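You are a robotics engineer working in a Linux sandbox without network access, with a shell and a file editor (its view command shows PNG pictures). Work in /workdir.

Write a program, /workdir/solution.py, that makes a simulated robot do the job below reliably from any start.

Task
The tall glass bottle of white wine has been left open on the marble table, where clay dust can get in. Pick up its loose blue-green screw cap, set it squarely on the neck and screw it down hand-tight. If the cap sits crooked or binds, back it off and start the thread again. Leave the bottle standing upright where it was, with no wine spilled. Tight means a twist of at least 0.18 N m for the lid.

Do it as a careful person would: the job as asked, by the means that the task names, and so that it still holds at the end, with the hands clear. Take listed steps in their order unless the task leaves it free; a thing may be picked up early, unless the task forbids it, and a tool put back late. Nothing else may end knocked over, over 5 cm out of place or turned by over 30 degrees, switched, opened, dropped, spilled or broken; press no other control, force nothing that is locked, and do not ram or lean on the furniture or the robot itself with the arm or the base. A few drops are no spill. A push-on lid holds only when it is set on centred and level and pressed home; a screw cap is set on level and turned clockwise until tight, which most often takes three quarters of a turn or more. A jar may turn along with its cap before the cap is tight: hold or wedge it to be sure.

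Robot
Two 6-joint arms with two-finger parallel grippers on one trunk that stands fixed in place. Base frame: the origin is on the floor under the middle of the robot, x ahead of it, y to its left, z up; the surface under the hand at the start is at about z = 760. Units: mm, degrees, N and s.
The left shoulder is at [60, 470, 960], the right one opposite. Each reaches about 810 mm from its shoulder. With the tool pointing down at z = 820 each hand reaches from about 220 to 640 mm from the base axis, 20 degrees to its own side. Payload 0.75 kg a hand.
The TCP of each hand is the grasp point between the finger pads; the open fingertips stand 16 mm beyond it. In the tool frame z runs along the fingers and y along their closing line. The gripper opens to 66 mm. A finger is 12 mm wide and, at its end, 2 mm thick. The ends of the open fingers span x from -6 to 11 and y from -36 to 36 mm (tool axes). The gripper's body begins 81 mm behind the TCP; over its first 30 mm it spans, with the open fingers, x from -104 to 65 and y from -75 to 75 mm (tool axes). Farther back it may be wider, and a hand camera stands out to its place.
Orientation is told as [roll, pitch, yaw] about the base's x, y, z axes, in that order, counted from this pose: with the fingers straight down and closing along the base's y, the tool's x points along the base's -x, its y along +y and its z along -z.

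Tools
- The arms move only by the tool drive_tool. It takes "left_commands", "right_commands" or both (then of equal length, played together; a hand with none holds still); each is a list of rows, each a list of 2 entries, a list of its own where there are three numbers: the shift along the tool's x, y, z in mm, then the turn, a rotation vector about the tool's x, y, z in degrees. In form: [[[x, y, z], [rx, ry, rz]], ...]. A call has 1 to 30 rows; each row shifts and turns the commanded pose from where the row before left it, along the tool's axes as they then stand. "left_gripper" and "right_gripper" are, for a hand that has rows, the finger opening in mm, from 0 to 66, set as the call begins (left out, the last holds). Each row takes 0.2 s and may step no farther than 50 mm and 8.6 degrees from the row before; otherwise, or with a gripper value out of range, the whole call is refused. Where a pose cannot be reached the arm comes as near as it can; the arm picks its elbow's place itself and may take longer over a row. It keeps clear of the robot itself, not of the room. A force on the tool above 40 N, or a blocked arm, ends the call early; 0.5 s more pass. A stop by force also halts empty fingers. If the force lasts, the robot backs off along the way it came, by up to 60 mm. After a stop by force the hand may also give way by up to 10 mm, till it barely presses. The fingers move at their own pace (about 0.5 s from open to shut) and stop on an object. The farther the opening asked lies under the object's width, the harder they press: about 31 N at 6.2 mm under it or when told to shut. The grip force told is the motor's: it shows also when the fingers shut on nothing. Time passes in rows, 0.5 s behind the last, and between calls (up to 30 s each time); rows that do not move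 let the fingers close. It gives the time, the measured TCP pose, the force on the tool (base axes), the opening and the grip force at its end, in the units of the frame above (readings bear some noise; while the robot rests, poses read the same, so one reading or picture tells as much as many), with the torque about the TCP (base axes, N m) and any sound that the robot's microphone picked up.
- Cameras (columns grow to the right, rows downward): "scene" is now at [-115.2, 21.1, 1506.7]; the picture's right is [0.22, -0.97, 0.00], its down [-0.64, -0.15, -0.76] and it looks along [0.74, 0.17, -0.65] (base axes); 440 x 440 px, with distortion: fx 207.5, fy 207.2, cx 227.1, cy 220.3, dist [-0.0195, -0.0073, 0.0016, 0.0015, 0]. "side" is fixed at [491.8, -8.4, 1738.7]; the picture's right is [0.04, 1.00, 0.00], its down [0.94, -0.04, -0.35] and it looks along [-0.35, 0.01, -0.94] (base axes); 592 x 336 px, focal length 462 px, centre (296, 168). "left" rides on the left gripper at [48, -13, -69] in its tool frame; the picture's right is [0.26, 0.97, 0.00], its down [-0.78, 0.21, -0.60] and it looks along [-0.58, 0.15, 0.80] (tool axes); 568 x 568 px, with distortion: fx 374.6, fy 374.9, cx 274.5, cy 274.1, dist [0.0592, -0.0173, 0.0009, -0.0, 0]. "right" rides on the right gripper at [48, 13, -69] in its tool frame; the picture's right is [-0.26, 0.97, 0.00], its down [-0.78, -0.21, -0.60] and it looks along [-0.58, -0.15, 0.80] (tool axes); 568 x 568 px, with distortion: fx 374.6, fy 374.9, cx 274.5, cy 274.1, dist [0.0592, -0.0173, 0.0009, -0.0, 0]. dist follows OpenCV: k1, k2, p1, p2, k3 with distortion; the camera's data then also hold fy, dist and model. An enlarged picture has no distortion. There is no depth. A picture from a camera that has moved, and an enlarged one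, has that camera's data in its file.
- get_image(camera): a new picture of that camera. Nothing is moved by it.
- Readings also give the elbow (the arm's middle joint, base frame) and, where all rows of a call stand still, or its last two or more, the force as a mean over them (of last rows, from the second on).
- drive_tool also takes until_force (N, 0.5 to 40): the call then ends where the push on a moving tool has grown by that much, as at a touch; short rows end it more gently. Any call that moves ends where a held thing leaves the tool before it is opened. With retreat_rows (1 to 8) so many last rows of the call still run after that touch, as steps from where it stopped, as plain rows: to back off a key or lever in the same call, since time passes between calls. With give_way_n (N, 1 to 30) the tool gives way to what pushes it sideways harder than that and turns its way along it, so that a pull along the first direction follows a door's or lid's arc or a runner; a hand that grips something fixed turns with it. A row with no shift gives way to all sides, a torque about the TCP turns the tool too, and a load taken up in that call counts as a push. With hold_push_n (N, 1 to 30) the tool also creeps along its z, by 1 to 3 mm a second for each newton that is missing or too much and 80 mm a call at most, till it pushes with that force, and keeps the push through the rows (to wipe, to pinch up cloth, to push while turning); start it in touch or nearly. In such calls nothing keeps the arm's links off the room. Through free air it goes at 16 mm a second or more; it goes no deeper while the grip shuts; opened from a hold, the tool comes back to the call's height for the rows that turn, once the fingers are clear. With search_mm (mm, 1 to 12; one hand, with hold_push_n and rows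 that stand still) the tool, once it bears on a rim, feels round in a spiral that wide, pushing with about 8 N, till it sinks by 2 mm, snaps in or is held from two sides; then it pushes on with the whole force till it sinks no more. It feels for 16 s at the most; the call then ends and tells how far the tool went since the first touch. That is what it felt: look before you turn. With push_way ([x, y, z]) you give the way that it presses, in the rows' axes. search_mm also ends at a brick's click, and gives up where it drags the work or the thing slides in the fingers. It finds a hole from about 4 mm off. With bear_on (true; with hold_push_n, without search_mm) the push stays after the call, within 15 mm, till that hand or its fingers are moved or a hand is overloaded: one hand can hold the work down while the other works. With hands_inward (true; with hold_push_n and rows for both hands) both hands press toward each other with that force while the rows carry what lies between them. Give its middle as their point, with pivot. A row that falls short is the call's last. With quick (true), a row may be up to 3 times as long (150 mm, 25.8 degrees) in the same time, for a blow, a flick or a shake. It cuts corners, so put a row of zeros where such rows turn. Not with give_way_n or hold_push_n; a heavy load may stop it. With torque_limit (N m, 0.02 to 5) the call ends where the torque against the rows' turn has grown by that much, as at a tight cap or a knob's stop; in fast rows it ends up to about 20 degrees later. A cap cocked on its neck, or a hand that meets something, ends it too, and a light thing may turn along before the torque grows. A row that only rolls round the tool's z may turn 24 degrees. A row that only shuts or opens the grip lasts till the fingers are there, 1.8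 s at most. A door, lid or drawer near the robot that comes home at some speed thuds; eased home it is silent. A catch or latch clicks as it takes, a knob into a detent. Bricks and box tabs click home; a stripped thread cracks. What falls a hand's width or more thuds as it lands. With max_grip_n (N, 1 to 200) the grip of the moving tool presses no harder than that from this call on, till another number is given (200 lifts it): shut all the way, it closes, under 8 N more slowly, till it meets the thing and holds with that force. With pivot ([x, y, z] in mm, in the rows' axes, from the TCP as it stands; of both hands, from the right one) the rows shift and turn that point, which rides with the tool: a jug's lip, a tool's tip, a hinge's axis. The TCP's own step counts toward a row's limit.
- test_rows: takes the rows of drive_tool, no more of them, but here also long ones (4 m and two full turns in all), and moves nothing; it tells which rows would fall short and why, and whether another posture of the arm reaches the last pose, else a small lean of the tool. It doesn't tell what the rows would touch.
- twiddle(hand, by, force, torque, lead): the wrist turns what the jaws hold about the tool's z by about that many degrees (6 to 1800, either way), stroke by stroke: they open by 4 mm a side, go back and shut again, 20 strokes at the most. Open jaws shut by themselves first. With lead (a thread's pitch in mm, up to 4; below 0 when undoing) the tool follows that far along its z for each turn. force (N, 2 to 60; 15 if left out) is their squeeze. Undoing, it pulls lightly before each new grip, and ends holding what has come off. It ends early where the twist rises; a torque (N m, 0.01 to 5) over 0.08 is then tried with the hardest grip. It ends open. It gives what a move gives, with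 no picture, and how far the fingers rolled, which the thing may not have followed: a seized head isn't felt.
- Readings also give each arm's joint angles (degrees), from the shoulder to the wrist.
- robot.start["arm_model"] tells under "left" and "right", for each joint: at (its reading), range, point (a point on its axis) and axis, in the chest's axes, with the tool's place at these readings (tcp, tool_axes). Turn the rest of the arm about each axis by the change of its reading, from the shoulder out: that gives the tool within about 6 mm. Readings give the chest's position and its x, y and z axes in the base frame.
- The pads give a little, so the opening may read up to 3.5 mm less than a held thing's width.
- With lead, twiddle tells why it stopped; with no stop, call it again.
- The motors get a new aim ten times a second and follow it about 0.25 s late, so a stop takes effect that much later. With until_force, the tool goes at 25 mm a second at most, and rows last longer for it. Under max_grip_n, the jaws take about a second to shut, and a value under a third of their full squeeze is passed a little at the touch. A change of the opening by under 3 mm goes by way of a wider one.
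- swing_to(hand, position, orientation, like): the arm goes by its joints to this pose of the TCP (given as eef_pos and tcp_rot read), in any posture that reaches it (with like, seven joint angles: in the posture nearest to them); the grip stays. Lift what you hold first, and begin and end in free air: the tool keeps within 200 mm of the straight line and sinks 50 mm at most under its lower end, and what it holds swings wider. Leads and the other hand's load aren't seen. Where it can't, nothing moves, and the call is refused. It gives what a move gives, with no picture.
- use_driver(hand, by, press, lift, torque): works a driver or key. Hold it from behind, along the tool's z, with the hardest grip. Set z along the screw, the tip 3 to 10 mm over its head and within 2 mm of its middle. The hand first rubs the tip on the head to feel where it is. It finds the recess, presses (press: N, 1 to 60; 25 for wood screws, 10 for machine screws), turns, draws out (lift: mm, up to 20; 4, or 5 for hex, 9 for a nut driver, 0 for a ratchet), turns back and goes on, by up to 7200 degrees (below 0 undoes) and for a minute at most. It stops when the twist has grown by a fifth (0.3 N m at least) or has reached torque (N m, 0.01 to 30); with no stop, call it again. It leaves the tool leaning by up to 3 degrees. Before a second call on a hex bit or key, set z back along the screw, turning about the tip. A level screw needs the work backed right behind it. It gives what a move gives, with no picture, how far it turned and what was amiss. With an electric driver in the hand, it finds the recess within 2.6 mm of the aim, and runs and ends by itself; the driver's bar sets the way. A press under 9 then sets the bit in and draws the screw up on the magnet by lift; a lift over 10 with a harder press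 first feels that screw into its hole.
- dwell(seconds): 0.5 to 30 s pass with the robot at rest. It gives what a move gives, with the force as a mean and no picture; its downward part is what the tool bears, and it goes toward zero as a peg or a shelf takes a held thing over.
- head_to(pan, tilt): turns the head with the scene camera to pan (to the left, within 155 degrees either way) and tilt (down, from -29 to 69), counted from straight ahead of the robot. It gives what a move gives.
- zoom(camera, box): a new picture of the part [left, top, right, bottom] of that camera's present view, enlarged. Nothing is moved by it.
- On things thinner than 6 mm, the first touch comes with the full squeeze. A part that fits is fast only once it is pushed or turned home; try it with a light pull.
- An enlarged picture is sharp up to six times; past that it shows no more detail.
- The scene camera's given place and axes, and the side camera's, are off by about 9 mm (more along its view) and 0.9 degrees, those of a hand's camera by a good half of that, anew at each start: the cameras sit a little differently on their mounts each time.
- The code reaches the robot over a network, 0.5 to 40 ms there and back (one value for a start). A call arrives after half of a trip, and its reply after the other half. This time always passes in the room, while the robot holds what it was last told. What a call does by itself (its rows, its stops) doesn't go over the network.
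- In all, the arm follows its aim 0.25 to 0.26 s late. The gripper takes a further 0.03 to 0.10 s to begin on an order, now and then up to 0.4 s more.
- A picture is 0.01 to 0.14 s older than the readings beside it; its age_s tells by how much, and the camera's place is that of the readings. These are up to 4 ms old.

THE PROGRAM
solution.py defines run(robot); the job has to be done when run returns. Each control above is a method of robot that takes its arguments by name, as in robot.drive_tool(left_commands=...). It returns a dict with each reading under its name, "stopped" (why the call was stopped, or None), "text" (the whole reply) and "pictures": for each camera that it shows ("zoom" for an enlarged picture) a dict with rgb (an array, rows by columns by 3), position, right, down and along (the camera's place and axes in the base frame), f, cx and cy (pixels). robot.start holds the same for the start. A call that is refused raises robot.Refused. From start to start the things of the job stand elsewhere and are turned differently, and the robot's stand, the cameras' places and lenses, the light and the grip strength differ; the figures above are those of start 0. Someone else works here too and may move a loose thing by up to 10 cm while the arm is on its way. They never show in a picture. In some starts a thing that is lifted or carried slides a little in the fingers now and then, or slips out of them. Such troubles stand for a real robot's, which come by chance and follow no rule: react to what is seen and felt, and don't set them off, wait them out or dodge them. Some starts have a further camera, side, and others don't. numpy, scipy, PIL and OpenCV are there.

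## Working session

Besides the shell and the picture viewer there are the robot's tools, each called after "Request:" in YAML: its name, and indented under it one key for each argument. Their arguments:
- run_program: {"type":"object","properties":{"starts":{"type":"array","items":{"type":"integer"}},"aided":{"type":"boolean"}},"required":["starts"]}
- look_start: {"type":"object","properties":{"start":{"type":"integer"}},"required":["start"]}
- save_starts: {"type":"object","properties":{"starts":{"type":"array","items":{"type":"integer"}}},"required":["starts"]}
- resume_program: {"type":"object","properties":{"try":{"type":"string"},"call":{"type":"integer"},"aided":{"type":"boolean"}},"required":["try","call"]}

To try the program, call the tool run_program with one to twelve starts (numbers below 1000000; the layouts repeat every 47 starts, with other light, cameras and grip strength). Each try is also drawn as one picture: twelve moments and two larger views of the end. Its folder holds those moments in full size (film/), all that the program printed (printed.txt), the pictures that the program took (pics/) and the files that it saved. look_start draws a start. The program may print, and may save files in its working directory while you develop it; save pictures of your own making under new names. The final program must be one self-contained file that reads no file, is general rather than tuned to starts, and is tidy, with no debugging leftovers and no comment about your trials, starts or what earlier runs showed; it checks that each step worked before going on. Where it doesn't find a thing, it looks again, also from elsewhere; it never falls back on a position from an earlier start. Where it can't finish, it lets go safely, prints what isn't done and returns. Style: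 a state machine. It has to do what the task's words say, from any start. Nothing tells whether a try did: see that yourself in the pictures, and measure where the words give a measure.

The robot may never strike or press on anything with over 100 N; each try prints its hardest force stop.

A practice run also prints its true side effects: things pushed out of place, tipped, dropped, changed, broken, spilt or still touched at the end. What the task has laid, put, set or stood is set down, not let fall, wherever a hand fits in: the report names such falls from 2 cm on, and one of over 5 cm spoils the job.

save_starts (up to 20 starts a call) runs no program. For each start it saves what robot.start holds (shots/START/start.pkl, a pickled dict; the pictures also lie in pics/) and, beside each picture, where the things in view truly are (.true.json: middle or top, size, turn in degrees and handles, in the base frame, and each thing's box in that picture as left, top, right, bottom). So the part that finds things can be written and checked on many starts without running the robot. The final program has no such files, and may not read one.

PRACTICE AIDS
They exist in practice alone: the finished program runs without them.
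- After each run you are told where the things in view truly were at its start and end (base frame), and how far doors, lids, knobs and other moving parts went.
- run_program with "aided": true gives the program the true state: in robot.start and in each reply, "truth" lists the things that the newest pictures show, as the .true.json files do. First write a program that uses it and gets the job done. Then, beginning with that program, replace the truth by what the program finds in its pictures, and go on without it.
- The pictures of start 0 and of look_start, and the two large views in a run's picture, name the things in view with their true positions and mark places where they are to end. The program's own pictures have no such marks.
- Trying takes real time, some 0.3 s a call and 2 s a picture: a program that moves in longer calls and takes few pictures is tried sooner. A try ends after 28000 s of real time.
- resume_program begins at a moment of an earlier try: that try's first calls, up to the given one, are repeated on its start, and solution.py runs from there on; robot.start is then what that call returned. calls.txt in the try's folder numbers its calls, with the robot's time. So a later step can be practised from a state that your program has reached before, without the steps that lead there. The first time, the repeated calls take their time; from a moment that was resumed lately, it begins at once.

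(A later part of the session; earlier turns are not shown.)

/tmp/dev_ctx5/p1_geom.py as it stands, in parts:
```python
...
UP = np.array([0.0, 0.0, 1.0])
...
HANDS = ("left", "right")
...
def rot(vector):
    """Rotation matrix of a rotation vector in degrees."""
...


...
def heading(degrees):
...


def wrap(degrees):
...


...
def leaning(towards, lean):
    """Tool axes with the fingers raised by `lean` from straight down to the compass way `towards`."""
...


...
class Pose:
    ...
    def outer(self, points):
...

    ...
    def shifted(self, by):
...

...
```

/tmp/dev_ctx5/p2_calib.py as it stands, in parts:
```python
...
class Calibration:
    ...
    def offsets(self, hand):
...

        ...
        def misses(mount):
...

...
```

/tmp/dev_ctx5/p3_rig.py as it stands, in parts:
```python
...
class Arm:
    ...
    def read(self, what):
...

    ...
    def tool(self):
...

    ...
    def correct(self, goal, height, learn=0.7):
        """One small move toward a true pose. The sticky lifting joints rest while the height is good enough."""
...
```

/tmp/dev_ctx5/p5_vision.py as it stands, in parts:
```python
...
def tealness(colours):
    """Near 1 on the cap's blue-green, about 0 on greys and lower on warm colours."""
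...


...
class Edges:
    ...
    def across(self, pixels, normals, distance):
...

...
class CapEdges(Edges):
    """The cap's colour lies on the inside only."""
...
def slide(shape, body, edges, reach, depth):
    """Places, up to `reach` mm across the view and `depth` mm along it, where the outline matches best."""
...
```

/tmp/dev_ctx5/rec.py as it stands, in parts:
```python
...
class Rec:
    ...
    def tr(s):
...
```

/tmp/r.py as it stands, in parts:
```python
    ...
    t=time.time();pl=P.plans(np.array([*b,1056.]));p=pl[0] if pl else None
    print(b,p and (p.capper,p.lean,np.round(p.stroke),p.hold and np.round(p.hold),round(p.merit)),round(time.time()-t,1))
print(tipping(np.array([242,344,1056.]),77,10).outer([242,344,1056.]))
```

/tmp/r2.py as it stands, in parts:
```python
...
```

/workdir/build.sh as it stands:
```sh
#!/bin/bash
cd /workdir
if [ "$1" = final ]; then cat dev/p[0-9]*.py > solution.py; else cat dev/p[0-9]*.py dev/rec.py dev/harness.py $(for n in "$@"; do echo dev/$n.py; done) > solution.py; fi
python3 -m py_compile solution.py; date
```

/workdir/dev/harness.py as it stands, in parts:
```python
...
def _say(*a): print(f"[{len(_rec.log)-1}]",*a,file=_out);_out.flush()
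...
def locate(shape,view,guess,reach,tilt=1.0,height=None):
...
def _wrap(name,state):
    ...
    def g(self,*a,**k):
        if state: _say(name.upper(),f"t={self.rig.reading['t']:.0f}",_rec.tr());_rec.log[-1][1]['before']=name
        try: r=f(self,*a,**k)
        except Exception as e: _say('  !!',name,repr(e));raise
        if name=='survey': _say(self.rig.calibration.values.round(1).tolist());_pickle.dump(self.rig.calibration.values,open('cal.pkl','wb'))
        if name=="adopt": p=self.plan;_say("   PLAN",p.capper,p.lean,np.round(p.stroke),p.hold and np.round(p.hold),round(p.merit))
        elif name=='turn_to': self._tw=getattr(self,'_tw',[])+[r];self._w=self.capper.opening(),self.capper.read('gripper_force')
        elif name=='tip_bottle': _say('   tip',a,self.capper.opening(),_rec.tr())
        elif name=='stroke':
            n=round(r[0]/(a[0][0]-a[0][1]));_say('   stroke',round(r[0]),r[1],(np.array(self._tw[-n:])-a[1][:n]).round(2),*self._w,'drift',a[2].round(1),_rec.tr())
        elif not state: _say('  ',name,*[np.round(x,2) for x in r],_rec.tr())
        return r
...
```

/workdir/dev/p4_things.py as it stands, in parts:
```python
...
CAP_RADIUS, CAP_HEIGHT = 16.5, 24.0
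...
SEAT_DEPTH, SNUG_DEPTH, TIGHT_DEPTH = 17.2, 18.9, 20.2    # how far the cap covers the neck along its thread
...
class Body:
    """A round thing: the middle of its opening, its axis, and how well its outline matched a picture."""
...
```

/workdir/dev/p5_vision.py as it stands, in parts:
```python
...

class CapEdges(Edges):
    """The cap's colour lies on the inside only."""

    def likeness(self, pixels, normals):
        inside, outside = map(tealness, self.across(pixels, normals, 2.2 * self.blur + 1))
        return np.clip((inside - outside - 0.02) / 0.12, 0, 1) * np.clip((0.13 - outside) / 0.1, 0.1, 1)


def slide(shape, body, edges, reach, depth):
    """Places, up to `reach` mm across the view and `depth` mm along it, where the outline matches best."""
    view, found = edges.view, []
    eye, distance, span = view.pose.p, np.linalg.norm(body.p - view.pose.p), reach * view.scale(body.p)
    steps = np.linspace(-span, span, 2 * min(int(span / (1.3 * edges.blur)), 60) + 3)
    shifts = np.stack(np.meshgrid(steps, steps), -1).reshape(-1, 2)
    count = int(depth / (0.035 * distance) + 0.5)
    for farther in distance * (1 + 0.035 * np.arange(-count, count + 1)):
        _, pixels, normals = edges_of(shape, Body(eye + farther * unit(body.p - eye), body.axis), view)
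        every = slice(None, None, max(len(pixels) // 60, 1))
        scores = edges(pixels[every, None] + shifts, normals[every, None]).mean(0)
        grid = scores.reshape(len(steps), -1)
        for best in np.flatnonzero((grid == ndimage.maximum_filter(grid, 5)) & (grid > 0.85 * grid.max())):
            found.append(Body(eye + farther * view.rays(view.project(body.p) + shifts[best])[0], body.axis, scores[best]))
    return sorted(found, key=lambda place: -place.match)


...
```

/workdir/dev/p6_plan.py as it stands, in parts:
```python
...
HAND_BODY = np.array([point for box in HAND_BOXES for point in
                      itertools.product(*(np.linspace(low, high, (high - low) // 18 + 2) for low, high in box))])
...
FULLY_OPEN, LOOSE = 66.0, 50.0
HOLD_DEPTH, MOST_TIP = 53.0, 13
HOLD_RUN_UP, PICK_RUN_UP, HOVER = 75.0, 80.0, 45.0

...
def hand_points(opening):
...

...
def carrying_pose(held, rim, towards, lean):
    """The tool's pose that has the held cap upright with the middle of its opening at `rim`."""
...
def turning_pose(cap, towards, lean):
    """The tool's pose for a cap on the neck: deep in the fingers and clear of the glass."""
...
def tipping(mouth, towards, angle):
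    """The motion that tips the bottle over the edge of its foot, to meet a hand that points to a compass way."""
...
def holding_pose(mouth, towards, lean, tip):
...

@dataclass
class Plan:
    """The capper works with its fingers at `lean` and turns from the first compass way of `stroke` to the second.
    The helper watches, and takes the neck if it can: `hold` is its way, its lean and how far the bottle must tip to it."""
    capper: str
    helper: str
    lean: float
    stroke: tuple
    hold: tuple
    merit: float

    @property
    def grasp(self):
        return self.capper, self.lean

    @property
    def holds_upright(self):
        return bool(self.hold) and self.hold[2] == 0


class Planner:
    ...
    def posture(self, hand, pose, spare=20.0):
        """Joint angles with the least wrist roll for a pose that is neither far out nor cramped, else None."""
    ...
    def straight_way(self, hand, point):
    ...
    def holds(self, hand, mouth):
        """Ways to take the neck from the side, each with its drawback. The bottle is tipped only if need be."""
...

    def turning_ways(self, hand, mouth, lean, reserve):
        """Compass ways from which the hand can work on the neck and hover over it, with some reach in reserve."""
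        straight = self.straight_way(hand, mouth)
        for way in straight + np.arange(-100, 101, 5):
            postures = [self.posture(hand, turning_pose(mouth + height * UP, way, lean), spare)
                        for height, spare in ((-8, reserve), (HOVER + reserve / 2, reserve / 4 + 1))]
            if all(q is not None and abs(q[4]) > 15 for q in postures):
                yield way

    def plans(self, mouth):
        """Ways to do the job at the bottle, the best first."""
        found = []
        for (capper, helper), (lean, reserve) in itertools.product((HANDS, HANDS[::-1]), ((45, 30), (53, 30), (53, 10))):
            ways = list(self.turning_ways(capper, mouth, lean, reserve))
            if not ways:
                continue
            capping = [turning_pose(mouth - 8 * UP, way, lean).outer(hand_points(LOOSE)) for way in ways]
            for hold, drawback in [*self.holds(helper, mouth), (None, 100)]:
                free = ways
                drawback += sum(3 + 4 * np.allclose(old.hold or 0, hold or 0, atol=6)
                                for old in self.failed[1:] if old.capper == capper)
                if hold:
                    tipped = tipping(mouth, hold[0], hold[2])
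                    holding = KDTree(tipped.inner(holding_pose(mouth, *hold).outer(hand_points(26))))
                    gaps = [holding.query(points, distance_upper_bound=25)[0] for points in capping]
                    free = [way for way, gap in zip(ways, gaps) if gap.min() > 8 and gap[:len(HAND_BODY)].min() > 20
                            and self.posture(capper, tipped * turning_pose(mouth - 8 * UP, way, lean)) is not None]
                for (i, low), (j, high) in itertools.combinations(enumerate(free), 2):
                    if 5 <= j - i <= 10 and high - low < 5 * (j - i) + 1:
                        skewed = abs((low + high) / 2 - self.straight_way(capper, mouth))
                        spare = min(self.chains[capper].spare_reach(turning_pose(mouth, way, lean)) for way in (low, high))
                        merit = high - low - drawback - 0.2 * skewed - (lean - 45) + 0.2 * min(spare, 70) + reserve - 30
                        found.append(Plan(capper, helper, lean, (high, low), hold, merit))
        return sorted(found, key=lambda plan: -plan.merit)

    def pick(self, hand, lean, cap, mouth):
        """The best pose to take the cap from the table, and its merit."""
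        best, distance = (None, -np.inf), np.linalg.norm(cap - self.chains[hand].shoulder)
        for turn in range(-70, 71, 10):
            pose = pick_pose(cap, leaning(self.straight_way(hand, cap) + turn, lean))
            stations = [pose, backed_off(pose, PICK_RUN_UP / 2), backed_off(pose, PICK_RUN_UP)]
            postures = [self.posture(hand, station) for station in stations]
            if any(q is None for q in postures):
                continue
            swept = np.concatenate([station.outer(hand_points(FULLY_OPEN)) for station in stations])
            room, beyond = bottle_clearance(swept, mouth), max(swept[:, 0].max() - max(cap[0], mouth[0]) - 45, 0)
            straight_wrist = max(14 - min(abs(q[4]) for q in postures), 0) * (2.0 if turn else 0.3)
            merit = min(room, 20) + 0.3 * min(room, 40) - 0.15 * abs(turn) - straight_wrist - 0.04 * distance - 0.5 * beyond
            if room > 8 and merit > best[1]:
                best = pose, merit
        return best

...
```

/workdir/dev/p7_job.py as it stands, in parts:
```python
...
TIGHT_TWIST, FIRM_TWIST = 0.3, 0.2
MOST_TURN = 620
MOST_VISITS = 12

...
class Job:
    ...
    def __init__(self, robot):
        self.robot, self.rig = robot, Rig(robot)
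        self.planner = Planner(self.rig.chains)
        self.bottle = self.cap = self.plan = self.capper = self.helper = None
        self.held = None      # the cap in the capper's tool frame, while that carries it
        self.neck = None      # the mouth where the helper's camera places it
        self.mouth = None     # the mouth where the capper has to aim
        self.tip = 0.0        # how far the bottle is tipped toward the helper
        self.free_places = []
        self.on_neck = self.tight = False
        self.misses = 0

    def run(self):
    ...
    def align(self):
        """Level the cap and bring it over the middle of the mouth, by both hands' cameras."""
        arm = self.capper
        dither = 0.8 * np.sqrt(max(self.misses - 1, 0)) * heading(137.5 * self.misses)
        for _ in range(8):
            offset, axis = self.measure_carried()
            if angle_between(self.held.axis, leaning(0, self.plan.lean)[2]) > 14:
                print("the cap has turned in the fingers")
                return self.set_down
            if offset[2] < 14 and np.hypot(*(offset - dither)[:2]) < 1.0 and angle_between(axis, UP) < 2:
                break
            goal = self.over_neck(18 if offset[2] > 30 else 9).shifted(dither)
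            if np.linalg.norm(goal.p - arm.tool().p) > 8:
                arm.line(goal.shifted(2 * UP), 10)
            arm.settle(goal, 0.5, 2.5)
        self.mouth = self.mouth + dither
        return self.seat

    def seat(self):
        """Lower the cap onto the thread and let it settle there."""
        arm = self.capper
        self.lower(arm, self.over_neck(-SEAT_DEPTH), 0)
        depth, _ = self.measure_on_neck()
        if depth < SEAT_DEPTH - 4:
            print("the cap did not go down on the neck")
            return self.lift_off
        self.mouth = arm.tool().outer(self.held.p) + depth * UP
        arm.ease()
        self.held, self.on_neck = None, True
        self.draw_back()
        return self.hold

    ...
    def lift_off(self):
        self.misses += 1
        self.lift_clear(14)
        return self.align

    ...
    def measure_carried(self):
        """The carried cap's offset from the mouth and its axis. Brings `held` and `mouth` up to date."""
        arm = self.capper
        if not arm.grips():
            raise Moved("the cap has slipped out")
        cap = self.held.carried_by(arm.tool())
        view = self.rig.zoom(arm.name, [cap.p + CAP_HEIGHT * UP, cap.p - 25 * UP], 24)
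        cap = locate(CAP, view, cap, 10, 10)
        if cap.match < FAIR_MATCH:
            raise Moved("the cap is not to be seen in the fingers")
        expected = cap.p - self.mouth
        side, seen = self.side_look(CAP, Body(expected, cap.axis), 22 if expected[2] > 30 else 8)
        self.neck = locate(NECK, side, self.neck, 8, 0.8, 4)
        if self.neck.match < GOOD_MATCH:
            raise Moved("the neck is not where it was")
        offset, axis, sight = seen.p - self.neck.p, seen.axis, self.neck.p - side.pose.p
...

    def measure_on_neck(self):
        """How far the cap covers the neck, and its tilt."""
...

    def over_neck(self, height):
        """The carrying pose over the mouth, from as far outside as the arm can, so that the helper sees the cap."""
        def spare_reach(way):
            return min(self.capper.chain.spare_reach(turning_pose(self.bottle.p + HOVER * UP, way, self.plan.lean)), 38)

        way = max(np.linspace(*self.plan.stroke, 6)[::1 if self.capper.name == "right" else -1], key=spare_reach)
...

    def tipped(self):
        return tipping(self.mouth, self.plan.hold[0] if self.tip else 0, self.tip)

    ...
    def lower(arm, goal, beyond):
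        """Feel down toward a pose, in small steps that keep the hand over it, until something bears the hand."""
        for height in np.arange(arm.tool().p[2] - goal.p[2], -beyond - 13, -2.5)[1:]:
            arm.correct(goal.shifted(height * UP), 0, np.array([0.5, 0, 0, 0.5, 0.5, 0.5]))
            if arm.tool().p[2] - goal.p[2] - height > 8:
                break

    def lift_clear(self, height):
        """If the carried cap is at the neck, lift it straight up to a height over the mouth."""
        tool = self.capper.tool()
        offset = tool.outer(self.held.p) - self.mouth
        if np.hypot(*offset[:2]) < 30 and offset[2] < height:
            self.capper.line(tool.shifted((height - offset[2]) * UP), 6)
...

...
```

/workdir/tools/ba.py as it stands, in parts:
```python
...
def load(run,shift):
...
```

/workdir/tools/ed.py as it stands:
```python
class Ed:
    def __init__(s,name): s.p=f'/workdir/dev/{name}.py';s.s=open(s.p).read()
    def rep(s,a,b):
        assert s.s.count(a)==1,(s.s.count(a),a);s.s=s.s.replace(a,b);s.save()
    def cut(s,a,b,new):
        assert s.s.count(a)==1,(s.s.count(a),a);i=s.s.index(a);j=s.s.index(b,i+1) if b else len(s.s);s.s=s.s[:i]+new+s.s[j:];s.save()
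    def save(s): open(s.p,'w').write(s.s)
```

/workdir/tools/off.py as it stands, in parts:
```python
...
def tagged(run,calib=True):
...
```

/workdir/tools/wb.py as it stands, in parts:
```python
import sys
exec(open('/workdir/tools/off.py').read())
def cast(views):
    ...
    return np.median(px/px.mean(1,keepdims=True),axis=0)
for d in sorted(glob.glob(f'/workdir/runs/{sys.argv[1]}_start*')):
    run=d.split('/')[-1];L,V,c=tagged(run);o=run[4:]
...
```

```bash
cd /workdir && python3 - <<'E'
exec(open('tools/ed.py').read())
e=Ed('p5_vision')
e.cut("class CapEdges(Edges):","def slide(",'''class CapEdges(Edges):
    """The cap's colour lies on the inside only. Shade and the camera itself may tinge the rest with blue."""

    def __init__(self, view, blur, robot):
        super().__init__(view, blur, robot)
        teal = tealness(self.colours[::4, ::4])
        self.tinge = np.percentile(np.r_[0, np.maximum(teal[teal < 0.22], 0)], 70)

    def likeness(self, pixels, normals):
        inside, outside = map(tealness, self.across(pixels, normals, 2.2 * self.blur + 1))
        return np.clip((inside - outside - 0.02) / 0.12, 0, 1) * np.clip((0.13 + self.tinge - outside) / 0.1, 0.1, 1)


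''')
E
cat > tools/refit.py <<'E'
import sys
exec(open('/workdir/tools/off.py').read())
for d in sorted(glob.glob(f'/workdir/runs/{sys.argv[1]}_start*')):
    run=d.split('/')[-1];L,V,c=tagged(run);o=run[9:];R={}
    for v in V:
        for f in L[v.k][1].get('fits',[]):
            k=v.camera[0]+f[0][-5:]
            if len(R.get(k,[]))>=3 or f[0] not in globals() or 'CAP' not in f[0]: continue
            b=locate(globals()[f[0]],v,Body(f[4],f[5]),*f[6:]);R.setdefault(k,[]).append((f[3],b.match,np.linalg.norm(b.p-f[1])))
    print(o,' '.join(f'{k} {np.mean(r,0)[0]:.2f}>{np.mean(r,0)[1]:.2f}({np.max(r,0)[2]:.1f})' for k,r in R.items()).replace('0.','.'),flush=True)
E
(python3 tools/refit.py 028 > /tmp/a.txt &  python3 tools/refit.py 026 > /tmp/b.txt; wait); cat /tmp/a.txt /tmp/b.txt
```

```text
129 sTABLE .77>.77(.0) rTABLE .33>.68(.8) lTABLE .69>.69(.0) lCAP .68>.68(.0) rCAP .49>.49(.0) r_NECK .54>.54(.0) sCAP .74>.74(.0)
130 sTABLE .78>.78(.0) rTABLE .67>.68(.1) rCAP .63>.63(.1) lCAP .62>.62(.0) l_NECK .67>.67(.0) sCAP .78>.78(.0)
131 sTABLE .78>.78(.0) lTABLE .65>.65(.0) lCAP .65>.65(.0) rCAP .59>.59(.0) r_NECK .58>.58(.0) sCAP .74>.74(.0)
146 sTABLE .75>.75(.0) lTABLE .68>.68(.0) lCAP .66>.66(.0) rCAP .57>.57(.0) r_NECK .53>.53(.0) sCAP .77>.77(.0)
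193 sTABLE .75>.75(1.0) lTABLE .68>.68(.0) lCAP .62>.62(.0) rCAP .52>.52(.0) r_NECK .58>.58(.0) sCAP .71>.72(.0)
99 sTABLE .76>.76(.0) lTABLE .69>.69(.0) lCAP .65>.65(.0) rCAP .56>.56(.0)
117 sTABLE .78>.78(.0) lTABLE .68>.68(.0) lCAP .64>.64(.0) rCAP .63>.63(.0) sCAP .71>.71(.0)
118 sTABLE .78>.78(.0) lTABLE .68>.68(.0) lCAP .70>.70(.0) rCAP .55>.55(.0) sCAP .66>.66(.0)
119 sTABLE .77>.77(.0) rTABLE .67>.67(.0) rCAP .62>.62(.0) lCAP .65>.65(.0) sCAP .75>.75(.0)
121 sTABLE .79>.79(.0) lTABLE .67>.67(.0) lCAP .65>.65(.0) rCAP .51>.51(.0) sCAP .59>.59(.0)
122 sTABLE .78>.78(.0) lTABLE .69>.69(.0) lCAP .68>.68(.0) rCAP .62>.62(.0) sCAP .81>.81(.0)
123 sTABLE .79>.79(.0) rTABLE .52>.67(.4) rCAP .52>.60(.5) lCAP .67>.67(.0) sCAP .75>.75(.0)
124 sTABLE .76>.76(.0) lTABLE .68>.68(.0) lCAP .71>.71(.0) rCAP .57>.57(.0) sCAP .76>.76(.0)
125 sTABLE .75>.75(.0) rTABLE .64>.64(.0) rCAP .61>.61(.0) lCAP .64>.64(.0) sCAP .76>.76(.0)
126 sTABLE .80>.80(.0) rTABLE .68>.68(.0) rCAP .62>.62(.0) lCAP .63>.63(.0) sCAP .64>.64(.0)
127 sTABLE .78>.78(.0) rTABLE .67>.67(.0) rCAP .62>.62(.0) lCAP .60>.60(.0) sCAP .53>.53(.0)
128 sTABLE .76>.76(.0) lTABLE .68>.68(.0) lCAP .67>.67(.0) rCAP .58>.58(.0) sCAP .76>.76(.0)
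146 sTABLE .75>.75(.0) lTABLE .68>.68(.0) lCAP .64>.64(.0) rCAP .64>.64(.0)
```

```bash
cd /workdir && sed -n '/ALIGN/,/SET_DOWN/p' runs/028_start146/diag.txt | cut -c1-170 | grep -v "s BOTTLE" | head -44;  python3 tools/trace.py 028_start146 left 72 90 | cut -c1-170
```

```text
[63] ALIGN t=53 B([242 344 908.0] yaw 106 tilt 0 ) C([243 350 1109.0] yaw 87 tilt 0 )
[64]      l CAP 0.65 [ 238.5  354.  1097. ] d [-1.1  1.7 -1.9] tilt 1.7
[65]      r CAP 0.74 [ 236.6  347.7 1094.5] d [ 1.1 -2.6 -4.5] tilt 2.4
[65]      r NECK 0.61 [ 236.   345.  1056.4] d [-0.1 -0.2 -0.1] tilt 1.4
[65]    measure_carried [ 0.6   2.79 38.06] [-0.01  0.03  1.  ] B([242 344 908.0] yaw 106 tilt 0 ) C([243 350 1109.0] yaw 87 tilt 0 )
[70]      l CAP 0.65 [ 238.   351.1 1075.8] d [-0.  -0.2  0.1] tilt 1.3
[71]      r CAP 0.49 [ 235.8  345.6 1074.1] d [-0.2  0.8  0.8] tilt 1.2
[71]      r NECK 0.61 [ 236.1  344.8 1056.5] d [ 0.1 -0.1  0.1] tilt 1.9
[71]      l NECK 0.35 [ 237.4  348.3 1058.2] d [-0.8 -2.   0. ] tilt 0.2
[71]    measure_carried [-0.28  0.77 17.6 ] [ 0.02 -0.    1.  ] B([242 344 908.0] yaw 106 tilt 0 ) C([242 347 1088.0] yaw 87 tilt 1 )
[74]      l CAP 0.67 [ 237.9  350.3 1067.7] d [-0.3  0.1 -0.2] tilt 0.5
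[75]      r CAP 0.46 [ 236.   344.5 1066.5] d [ 0.2 -0.3  0.5] tilt 0.8
[75]      r NECK 0.63 [ 236.1  344.9 1057. ] d [0.  0.1 0.5] tilt 2.2
[75]      l NECK 0.35 [ 237.4  349.4 1057.9] d [-0.6 -1.3 -0.3] tilt 0.1
[75]    measure_carried [-0.14 -0.42  9.5 ] [-0.  0.  1.] B([242 344 908.0] yaw 106 tilt 0 ) C([242 346 1080.0] yaw 87 tilt 2 )
[75] SEAT t=59 B([242 344 908.0] yaw 106 tilt 0 ) C([242 346 1080.0] yaw 87 tilt 2 )
[91]      r CAP_ON_NECK 0.44 [ 235.5  343.2 1049.3] d [-0.6 -1.7  2.6] tilt 5.4
[91]    measure_on_neck 9.6 5.4 B([241 341 909.0] yaw 106 tilt 1 ) C([242 342 1061.0] yaw 89 tilt 25 )
[91] LIFT_OFF t=71 B([241 341 909.0] yaw 106 tilt 1 ) C([242 342 1061.0] yaw 89 tilt 25 )
[92] ALIGN t=73 B([242 343 908.0] yaw 106 tilt 0 ) C([242 343 1097.0] yaw 89 tilt 25 )
[93]      l CAP 0.16 [ 233.6  335.2 1077.6] d [ -5.7 -13.7   5.8] tilt 5.5
[93]   !! measure_carried Moved('the cap is not to be seen in the fingers')
[93]   !! align Moved('the cap is not to be seen in the fingers')
[93] RECOVER t=73 B([242 343 908.0] yaw 106 tilt 0 ) C([242 343 1097.0] yaw 89 tilt 25 )
[98] CARRY t=86 B([242 343 908.0] yaw 106 tilt 0 ) C([415 302 1127.0] yaw -164 tilt 26 )
[99]      l CAP 0.72 [ 415.8  304.7 1115.2] d [10.7  1.6  8.8] tilt 24.8
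[99]    PLAN left 45 [ -68. -118.] [78. 99. 13.] 22
[105] WATCH t=92 B([242 343 908.0] yaw 106 tilt 0 ) C([247 357 1106.0] yaw 90 tilt 28 )
[116]      r NECK 0.58 [ 236.1  344.9 1057. ] d [-5.6 -7.   4.3] tilt 0.4
[116] ALIGN t=100 B([242 343 908.0] yaw 106 tilt 0 ) C([246 357 1105.0] yaw 90 tilt 28 )
[117]      l CAP 0.66 [ 239.1  356.2 1094.1] d [-1.9  0.8  0.6] tilt 28.4
[118]      r CAP 0.67 [ 238.   352.5 1094.1] d [ 1.7 -0.1 -2.1] tilt 26.7
[118]      r NECK 0.62 [ 236.   344.7 1056.9] d [-0.1 -0.2 -0.1] tilt 1.1
[118]    measure_carried [ 2.02  7.74 37.2 ] [0.21 0.41 0.89] B([242 343 908.0] yaw 106 tilt 0 ) C([246 357 1105.0] yaw 90 tilt 28 )
[118] SET_DOWN t=100 B([242 343 908.0] yaw 106 tilt 0 ) C([246 357 1105.0] yaw 90 tilt 28 )
[181] ALIGN t=169 B([242 343 908.0] yaw 106 tilt 0 ) C([244 349 1112.0] yaw 85 tilt 2 )
[182]      l CAP 0.58 [ 239.   352.6 1099.5] d [-1.3  1.   0.6] tilt 3.0
[183]      r CAP 0.68 [ 236.6  346.  1097.1] d [ 0.4 -3.  -4.4] tilt 4.8
[183]      r NECK 0.62 [ 236.2  344.7 1056.7] d [-0.  -0.1  0.1] tilt 1.4
[183]    measure_carried [ 0.49  1.38 40.31] [0.03 0.06 1.  ] B([242 343 908.0] yaw 106 tilt 0 ) C([243 349 1112.0] yaw 85 tilt 2 )
[189]      l CAP 0.65 [ 238.4  351.7 1078.1] d [-0.2  0.4 -0.3] tilt 1.6
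[190]      r CAP 0.45 [ 236.2  344.9 1076.4] d [ 0.2 -0.2  0.8] tilt 0.6
[190]      r NECK 0.62 [ 236.   344.3 1056.7] d [-0.2 -0.4 -0. ] tilt 2.0
[190]      l NECK 0.40 [ 236.8  347.5 1058.7] d [-1.4 -3.6  0.4] tilt 0.9
72 drive t58.1 [ 239.9  352.5 1096.2] az -118.1 lean 42.8 F [12.5, 2.0, 5.6] w 32.0 q [   0.   -21.8  115.1   39.2  104.6 -114.9] C [242.0, 346.0, 1080.0] B [242.0, 344.0
73 drive t58.9 [ 240.2  351.8 1095.8] az -117.6 lean 42.9 F [8.7, 0.7, 4.4] w 32.0 q [   0.   -22.   115.4   39.4  104.3 -114.9] C [242.0, 346.0, 1080.0] B [242.0, 344.0,
76 drive t60.0 [ 240.6  352.4 1093. ] az -117.5 lean 43.0 F [0.4, -0.5, 7.4] w 32.0 q [  -0.3  -21.8  115.9   39.4  104.  -115. ] C [243.0, 346.0, 1077.0] B [242.0, 344.0
77 drive t60.8 [ 240.3  352.4 1090.4] az -118.2 lean 42.9 F [0.4, 2.8, 6.3] w 32.0 q [  -0.1  -21.6  116.2   39.1  103.8 -115.3] C [242.0, 346.0, 1074.0] B [242.0, 344.0,
78 drive t61.5 [ 240.1  352.3 1088.1] az -118.2 lean 42.9 F [1.0, 1.0, 6.8] w 32.0 q [  -0.1  -21.6  116.6   39.   103.4 -115.6] C [242.0, 346.0, 1072.0] B [242.0, 344.0,
79 drive t62.2 [ 240.7  352.8 1084.6] az -117.9 lean 43.1 F [1.9, -0.6, 6.3] w 32.0 q [  -0.3  -21.5  117.3   39.   102.9 -115.9] C [243.0, 347.0, 1069.0] B [242.0, 344.0
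80 drive t62.9 [ 240.6  351.9 1084.3] az -117.7 lean 43.4 F [6.3, 3.7, 11.4] w 32.0 q [  -0.3  -21.5  117.5   39.4  102.7 -116.5] C [243.0, 346.0, 1068.0] B [242.0, 343.0
81 drive t63.6 [ 240.3  349.9 1083.9] az -117.5 lean 43.7 F [7.4, 3.1, 17.2] w 32.0 q [   0.   -21.5  117.7   39.8  102.4 -116.5] C [242.0, 343.0, 1068.0] B [241.0, 342.0
82 drive t64.3 [ 241.2  350.9 1081.1] az -116.9 lean 43.6 F [5.5, 1.3, 17.5] w 32.5 q [  -0.4  -21.6  118.2   39.7  101.9 -117.2] C [243.0, 343.0, 1066.0] B [241.0, 341.0
83 drive t65.1 [ 240.8  352.5 1076.3] az -117.6 lean 42.7 F [3.8, 3.2, 14.4] w 32.4 q [  -0.2  -21.6  118.7   38.6  101.3 -117.1] C [241.0, 343.0, 1062.0] B [240.0, 341.0
84 drive t65.8 [ 241.   352.4 1075.1] az -117.5 lean 42.5 F [6.7, 3.4, 18.8] w 32.3 q [   0.   -21.6  118.8   38.5  101.  -117.2] C [242.0, 343.0, 1061.0] B [240.0, 341.0
85 drive t66.5 [ 241.4  350.4 1075.1] az -117.2 lean 42.8 F [6.1, 4.5, 24.3] w 32.3 q [   0.2  -21.6  119.    38.9  100.7 -117.4] C [242.0, 341.0, 1061.0] B [241.0, 340.0
86 drive t67.2 [ 240.9  349.5 1074. ] az -116.9 lean 43.3 F [9.5, 3.1, 27.8] w 32.3 q [   0.1  -21.6  119.5   39.3  100.4 -118.2] C [241.0, 340.0, 1061.0] B [240.0, 339.0
87 drive t68.3 [ 241.6  350.5 1071.8] az -116.4 lean 43.3 F [6.8, 3.9, 28.2] w 31.7 q [  -0.3  -21.6  119.8   39.3  100.1 -118.9] C [242.0, 342.0, 1061.0] B [241.0, 340.0
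88 drive t69.3 [ 241.2  350.8 1069.4] az -116.4 lean 43.1 F [7.1, 2.6, 28.4] w 31.9 q [  -0.3  -21.6  120.3   39.2   99.6 -118.8] C [242.0, 342.0, 1061.0] B [241.0, 340.0
89 drive t70.2 [ 241.2  350.9 1067.3] az -116.4 lean 42.8 F [4.8, 4.4, 28.2] w 32.1 q [  -0.1  -21.6  120.5   38.9   99.2 -119.2] C [242.0, 342.0, 1061.0] B [241.0, 340.0
90 drive t71.1 [ 241.4  350.4 1064. ] az -116.3 lean 42.7 F [6.1, 4.9, 28.0] w 31.9 q [   0.   -21.6  121.2   38.8   98.6 -119.2] C [242.0, 342.0, 1061.0] B [241.0, 341.0
```

```bash
cd /workdir && cat > tools/fz.py <<'E'
import sys,glob,re,pickle,numpy as np
for d in sorted(sum((glob.glob(f'/workdir/runs/{r}_start*') for r in sys.argv[1:]),[])):
    T=open(d+'/diag.txt').read();L=pickle.load(open(d+'/log.pkl','rb'));tr={};Z=[]
    for n,a,r in L:
        for t in r.get('truth') or []: tr[t['name']]=t
        Z.append(tr.get('lid',{}).get('centre',[0,0,0])[2]-1068)
    for k in map(int,re.findall(r'^\[(\d+)\] SEAT',T,re.M)):
        o=[]
        for j in range(k+1,len(L)):
            n,a,r=L[j]
            if n!='drive_tool': break
            h='left' if 'left_commands' in a else 'right';o.append(f"{Z[j]:.0f}:{r[h+'_contact_force'][2]:.0f}")
        print(d[-3:],' '.join(o))
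E
python3 tools/fz.py 026 028
```

```text
117 10:5 5:6 1:0 -1:6 -5:6 -6:-2 -9:5 -12:6 -14:6 -15:2 -18:6 -17:14 -17:15 -17:12 -17:17
118 8:5 1:7 0:0 2:1 0:8 -9:6 -9:3 -9:1 -14:7 -16:5 -17:9 -17:13 -17:16 -17:17
118 6:7 3:6 0:5 -4:-4 -4:5 -6:5 -9:5 -10:6 -14:5 -17:7 -17:13 -17:15 -17:17 -17:19
119 8:6 5:6 4:4 3:4 -2:4 -4:6 -7:6 -10:6 -11:5 -13:4 -14:3 -17:10 -17:7 -17:12 -17:13
121 8:5 6:6 3:6 -3:6 -6:7 -7:6 -12:7 -13:-4 -14:7 -17:7 -17:12 -17:15 -17:16 -17:17
121 8:-9 4:4 3:2 0:10 0:14 0:15 0:19 -1:18
121 6:-6 2:6 0:5 -3:6 -5:8 -7:6 -11:7 -12:7 -14:7 -17:9 -17:11 -17:16 -17:17 -17:18
121 7:6 3:7 3:5 1:7 0:13 -1:14 -2:15 -10:7 -12:9 -13:9 -15:10 -16:12 -16:15 -16:18
121 3:-7 4:-4 0:8 0:12 0:16 -1:18 -1:15
121 7:-1 4:5 3:6 0:6 0:7 0:10 0:14 0:17
121 8:6 7:7 2:7 1:8 -3:6 -7:7 -7:6 -10:6 -13:7 -14:6 -18:8 -17:10 -17:13 -17:14 -17:17
121 4:-4 6:1 7:4 1:7 0:9 0:10 0:14 -1:16 -2:16
121 5:3 7:2 2:5 2:6 0:6 0:8 0:14 -1:16 -2:16 -9:12 -9:12 -11:12 -16:13 -16:12 -17:14 -17:19
122 13:-4 6:6 4:6 3:7 -1:7 -4:6 -6:7 -7:3 -11:6 -13:6 -15:6 -17:6 -17:13 -17:16 -17:18
123 10:8 4:7 3:-7 4:8 2:10 1:9 0:8 0:0
123 4:6 1:8 2:8 1:4 -1:8 -7:8 -8:8 -12:8 -14:7 -15:8 -17:8 -17:9 -17:17 -17:17
124 9:6 2:5 2:0 -1:8 -3:8 -5:7 -7:6 -12:7 -12:3 -17:6 -17:8 -17:11 -17:14 -17:16 -17:19
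125 3:7 3:-3 1:7 1:6 0:6 -3:6 -8:6 -11:6 -13:5 -16:6 -18:6 -18:8 -17:10 -17:15
126 6:7 5:8 2:6 -1:7 -2:6 -5:5 -8:7 -11:6 -13:6 -16:6 -18:6 -18:8 -17:11 -17:16
127 9:7 5:-6 5:7 2:8 1:6 0:8 -1:7 -8:4 -10:7 -11:6 -16:6 -17:5 -17:6 -17:7 -17:15
128 7:-8 6:5 3:6 2:6 1:6 -4:5 -4:4 -12:6 -13:3 -14:4 -15:5 -17:6 -17:7 -17:12 -17:16
146 7:7 4:6 2:7 0:12 -1:13 -6:7 -9:6 -11:6 -13:6 -15:7 -17:10 -17:19 -17:26 -17:28 -17:21 -17:28
146 4:6 2:7 0:8 0:16 -2:16 -4:16 -9:16 -9:18 -10:17 -13:15 -16:16 -17:19 -17:21 -17:21 -17:20
146 6:6 3:7 0:8 -1:10 -4:7 -7:7 -10:7 -11:7 -14:7 -16:9 -17:10 -17:20 -17:19 -17:21 -17:20 -17:18
129 8:8 6:6 4:5 1:6 0:6 0:14 -1:10 -9:6 -12:7 -15:6 -16:-0 -17:10 -17:13 -17:16 -17:20
130 6:-2 4:6 0:7 2:7 -1:6 -3:7 -9:6 -9:2 -12:6 -17:7 -17:4 -17:18 -17:16 -17:18 -17:19
131 2:2 5:-8 0:9 0:8 0:15 0:17 -1:17 -1:14
131 6:3 3:7 3:3 0:4 0:6 0:7 0:13
131 5:-2 4:-0 1:6 0:8 0:11 0:12 -1:17 -1:17
131 7:6 5:4 3:3 1:2 0:4 -6:7 -7:6 -12:3 -12:-4 -17:6 -17:0 -17:0 -17:13 -18:14 -18:11
146 9:7 6:6 4:7 1:6 0:11 0:17 -2:18 -6:14 -7:19 -7:24 -7:28 -7:28 -7:28 -7:28 -7:28
146 9:6 5:7 2:8 1:2 -2:6 -5:7 -7:6 -9:7 -12:7 -16:6 -17:6 -18:14 -18:18 -17:28 -17:23
193 5:4 2:7 1:9 0:16 0:18 -1:21 -3:17 -7:17 -7:22 -8:27 -8:31 -9:26 -16:17 -16:18 -18:23
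t99 8:-3 4:7 1:6 0:7 -2:8 -5:7 -8:6 -10:7 -13:8 -15:6 -17:10 -17:8 -17:24 -17:34 -17:2 44:-8 46:5 51:8
```

```bash
cd /workdir && python3 - <<'E'
exec(open('tools/ed.py').read())
e=Ed('p6_plan')
e.rep("HOLD_RUN_UP, PICK_RUN_UP, HOVER = 75.0, 80.0, 45.0","HOLD_RUN_UP, PICK_RUN_UP, HOVER = 75.0, 80.0, 40.0")
e.cut("@dataclass\nclass Plan:","    @property\n    def grasp",'''def best_aim(misses, way):
    """Where to aim the cap, after it has landed on the rim at these offsets. The cameras err most along the fingers."""
    errors = np.random.default_rng(0).normal(0, (1.2, 0.7, 0), (600, 3)) @ rot(way * UP).T

    def goes_in(offset):
        return 1 / (1 + np.exp((np.linalg.norm(offset + errors, axis=1) - 1.6) / 0.4))

    belief = np.prod([np.ones(len(errors))] + [1 - 0.9 * goes_in(miss) for miss in misses], axis=0)
    return max(-errors, key=lambda aim: goes_in(aim) @ belief)


@dataclass
class Plan:
    """The capper works with its fingers at `lean`. It sets the cap on from the compass way `seating` and turns it from
    the first way of `stroke` to the second. The helper watches, and takes the neck if it can: `hold` is its way, its
    lean and how far the bottle must tip toward it."""
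    capper: str
    helper: str
    lean: float
    seating: float
    stroke: tuple
    hold: tuple
    merit: float

''')
e.cut("    def turning_ways(","    def pick(self",'''    def turning_ways(self, hand, mouth, lean, reserve):
        """Compass ways from which the hand can work on the neck, with some reach in reserve."""
        ways = self.straight_way(hand, mouth) + np.arange(-100, 101, 5)
        postures = [self.posture(hand, turning_pose(mouth - 8 * UP, way, lean), reserve) for way in ways]
        return [way for way, q in zip(ways, postures) if q is not None and abs(q[4]) > 15]

    def beside(self, hold, hand, mouth, lean, ways):
        """Those of the ways that stay in reach and clear of the other hand while that holds the neck."""
        tipped = tipping(mouth, hold[0], hold[2])
        holding = KDTree(holding_pose(mouth, *hold).outer(hand_points(26)))
        for way in ways:
            pose = tipped * turning_pose(mouth - 8 * UP, way, lean)
            gaps = holding.query(pose.outer(hand_points(LOOSE)), distance_upper_bound=25)[0]
            if gaps.min() > 8 and gaps[:len(HAND_BODY)].min() > 20 and self.posture(hand, pose, 8) is not None:
                yield way

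    def seating_ways(self, hand, mouth, lean, ways, watching):
        """The merit of each way to set the cap on. Two cameras fix it best when they look askew to each other."""
        hovering = {way: turning_pose(mouth + (HOVER + CAP_HEIGHT) * UP, way, lean) for way in ways}
        return {way: min(self.chains[hand].spare_reach(pose), 38) - abs(abs(wrap(way - watching - 180)) - 45) / 2
                for way, pose in hovering.items() if self.posture(hand, pose, 6) is not None}

    def plans(self, mouth):
        """Ways to do the job at the bottle, the best first. Those like the ones that have failed count for less."""
        found = []
        for (capper, helper), (lean, reserve) in itertools.product((HANDS, HANDS[::-1]), ((45, 30), (53, 30), (53, 10))):
            ways = self.turning_ways(capper, mouth, lean, reserve)
            for hold, drawback in [*self.holds(helper, mouth), (None, 100)]:
                free = list(self.beside(hold, capper, mouth, lean, ways)) if hold else ways
                seatings = self.seating_ways(capper, mouth, lean, free, hold[0] if hold else self.straight_way(helper, mouth))
                drawback += lean - 15 - reserve + sum(3 + 4 * np.allclose(old.hold or 0, hold or 0, atol=6)
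                                                      for old in self.failed[1:] if old.capper == capper)
                for (i, low), (j, high) in itertools.combinations(enumerate(free), 2):
                    within = [way for way in seatings if low <= way <= high]
                    if within and 5 <= j - i <= 10 and high - low < 5 * (j - i) + 1:
                        skewed = abs((low + high) / 2 - self.straight_way(capper, mouth))
                        spare = min(self.chains[capper].spare_reach(turning_pose(mouth, way, lean)) for way in (low, high))
                        merit = high - low - drawback - 0.2 * skewed + 0.2 * min(spare, 70)
                        found.append(Plan(capper, helper, lean, max(within, key=seatings.get), (high, low), hold, merit))
        return sorted(found, key=lambda plan: -plan.merit)

''')
e=Ed('p7_job')
e.rep('''        self.misses = 0
''','''        self.misses = []      # where the cap has landed on the rim, counted from the mouth
        self.aim = np.zeros(3)
''')
e.rep('''        arm = self.capper
        dither = 0.8 * np.sqrt(max(self.misses - 1, 0)) * heading(137.5 * self.misses)
''','''        arm, self.aim = self.capper, best_aim(self.misses, self.plan.seating)
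''')
e.rep("np.hypot(*(offset - dither)[:2]) < 1.0","np.hypot(*(offset - self.aim)[:2]) < 0.9")
e.rep("else 9).shifted(dither)","else 8)")
e.rep("        self.mouth = self.mouth + dither\n","")
e.rep('''        self.lower(arm, self.over_neck(-SEAT_DEPTH), 0)
        depth, _ = self.measure_on_neck()
        if depth < SEAT_DEPTH - 4:
            print("the cap did not go down on the neck")
''','''        offsets = [pose.outer(self.held.p) - self.mouth for pose in self.lower(arm, self.over_neck(-SEAT_DEPTH), 0)]
        depth, _ = self.measure_on_neck()
        if depth < SEAT_DEPTH - 4:
            print("the cap did not go down on the neck")
            self.misses.append(next((offset for offset in offsets if offset[2] < 2), offsets[-1]) * [1, 1, 0])
''')
e.rep("        self.misses += 1\n","")
e.cut("    def over_neck(self","    def tipped(self)",'''    def over_neck(self, height):
        held = self.held if height < HOVER else Body(self.held.p, leaning(0, self.plan.lean)[2])
        return carrying_pose(held, self.mouth + self.aim + height * UP, self.plan.seating, self.plan.lean)

''')
e.cut('''        """Feel down toward a pose''',"    def lift_clear",'''        """Feel down toward a pose, in small steps that keep the hand over it, until something bears the hand.
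        Returns the poses on the way."""
        poses = [arm.tool()]
        for height in np.arange(poses[0].p[2] - goal.p[2], -beyond - 13, -2.5)[1:]:
            arm.correct(goal.shifted(height * UP), 0, np.array([0.5, 0, 0, 0.5, 0.5, 0.5]))
            poses.append(arm.tool())
            if poses[-1].p[2] - goal.p[2] - height > 8 or arm.read("contact_force")[2] > LANDING_FORCE:
                break
        return poses

''')
e.rep("MOST_TURN = 620\n","LANDING_FORCE = 15.0\nMOST_TURN = 620\n")
e.rep("22 if expected[2] > 30 else 8","22 if expected[2] > 28 else 8")
e.rep("18 if offset[2] > 30 else","17 if offset[2] > 28 else")
e=Ed('harness')
e.rep('''p.lean,np.round(p.stroke),p.hold and np.round(p.hold),round(p.merit))''','''p.lean,np.round(p.stroke),p.hold and np.round(p.hold),round(p.merit),'seat',round(p.seating))''')
e.rep('''        if name=='survey':''','''        if name=='seat': _say('   aim',self.aim.round(1),'misses',np.round(self.misses,1).tolist())
        if name=='survey':''')
E
./build.sh final; sed -i 's/round(p.merit))/round(p.merit),round(p.seating))/' /tmp/r.py; cat >> /tmp/r.py <<'E'
np.set_printoptions(precision=1,suppress=True)
m=[]
for i in range(7):
    a=best_aim(m,0);print(a,end=' ');m.append(a+[.3*(i==0),0,0])
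print(best_aim([np.array([2.2,0,0])],0))
E
python3 /tmp/r.py;python3 /tmp/r2.py | head -8; ./build.sh
```

```text
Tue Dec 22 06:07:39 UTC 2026
(242, 344) ('left', 45, array([ -70., -120.]), array([77., 98., 11.]), 22, -70) 0.1
(250, 360) ('left', 45, array([ -65., -115.]), None, -48, -65) 0.1
(400, 290) ('left', 45, array([ -63., -113.]), array([66., 98., 11.]), 22, -68) 0.2
(400, 250) ('left', 45, array([-28., -78.]), array([65., 91.,  2.]), 30, -68) 0.2
(394, 174) ('left', 45, array([-27., -77.]), array([63., 90.,  0.]), 62, -72) 0.7
(400, 0) ('left', 45, array([-34., -84.]), array([54., 90.,  0.]), 63, -79) 0.8
(570, 0) None 0.1
(560, 130) ('left', 45, array([-39., -84.]), array([50., 90.,  0.]), 45, -59) 0.1
(280, 60) ('left', 45, array([-37., -87.]), array([67., 90.,  0.]), 64, -67) 1.2
(300, 400) ('left', 45, array([-36., -86.]), None, -45, -61) 0.1
[ 230.31451674  293.38461116 1057.75442929]
[ 0.1 -0.1 -0. ] [-0.4 -0.1 -0. ] [ 1.5 -0.  -0. ] [-1.6  0.1 -0. ] [ 1.7 -0.  -0. ] [-1.7 -0.2 -0. ] [ 1.7 -0.  -0. ] [-0.3 -0.1 -0. ]
          400       350       300       250       200       150       100        50         0       -50      -100
630  l45 50 x  l45 50 x  l45 50 x  l45 50 x  l45 50 x l53 25 13  l53 25 4         -         -         -  r53 25 4
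600  l45 50 x  l45 50 x  l45 50 x  l45 50 x  l45 50 x  l53 30 8  l53 30 0  l53 30 0         -  r53 30 0  r53 30 0
570  l45 50 x  l45 50 x  l45 50 x  l45 50 x l53 25 13  l53 50 4  l45 45 0  l53 50 0         -  r53 50 0  r45 45 0
540  l45 50 x  l45 50 x  l45 50 x  l45 50 x  l53 30 9  l45 50 0  l45 50 0  l45 50 0  l53 50 0  r45 50 0  r45 50 0
510  l45 50 x  l45 50 x  l45 50 x  l45 50 x  l45 50 5  l45 50 0  l45 50 0  l45 50 0  l45 50 0  r45 50 0  r45 50 0
480  l45 50 x  l45 50 x  l45 50 x l45 50 11  l45 50 1  l45 50 0  l45 50 0  l45 50 0  l45 50 0  r45 50 0  r45 50 0
450  l45 50 x  l45 50 x  l45 50 x  l45 50 7  l45 50 0  l45 50 0  l45 50 0  l45 50 0  l45 50 0  r45 50 0  r45 50 0
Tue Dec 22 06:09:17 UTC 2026
```

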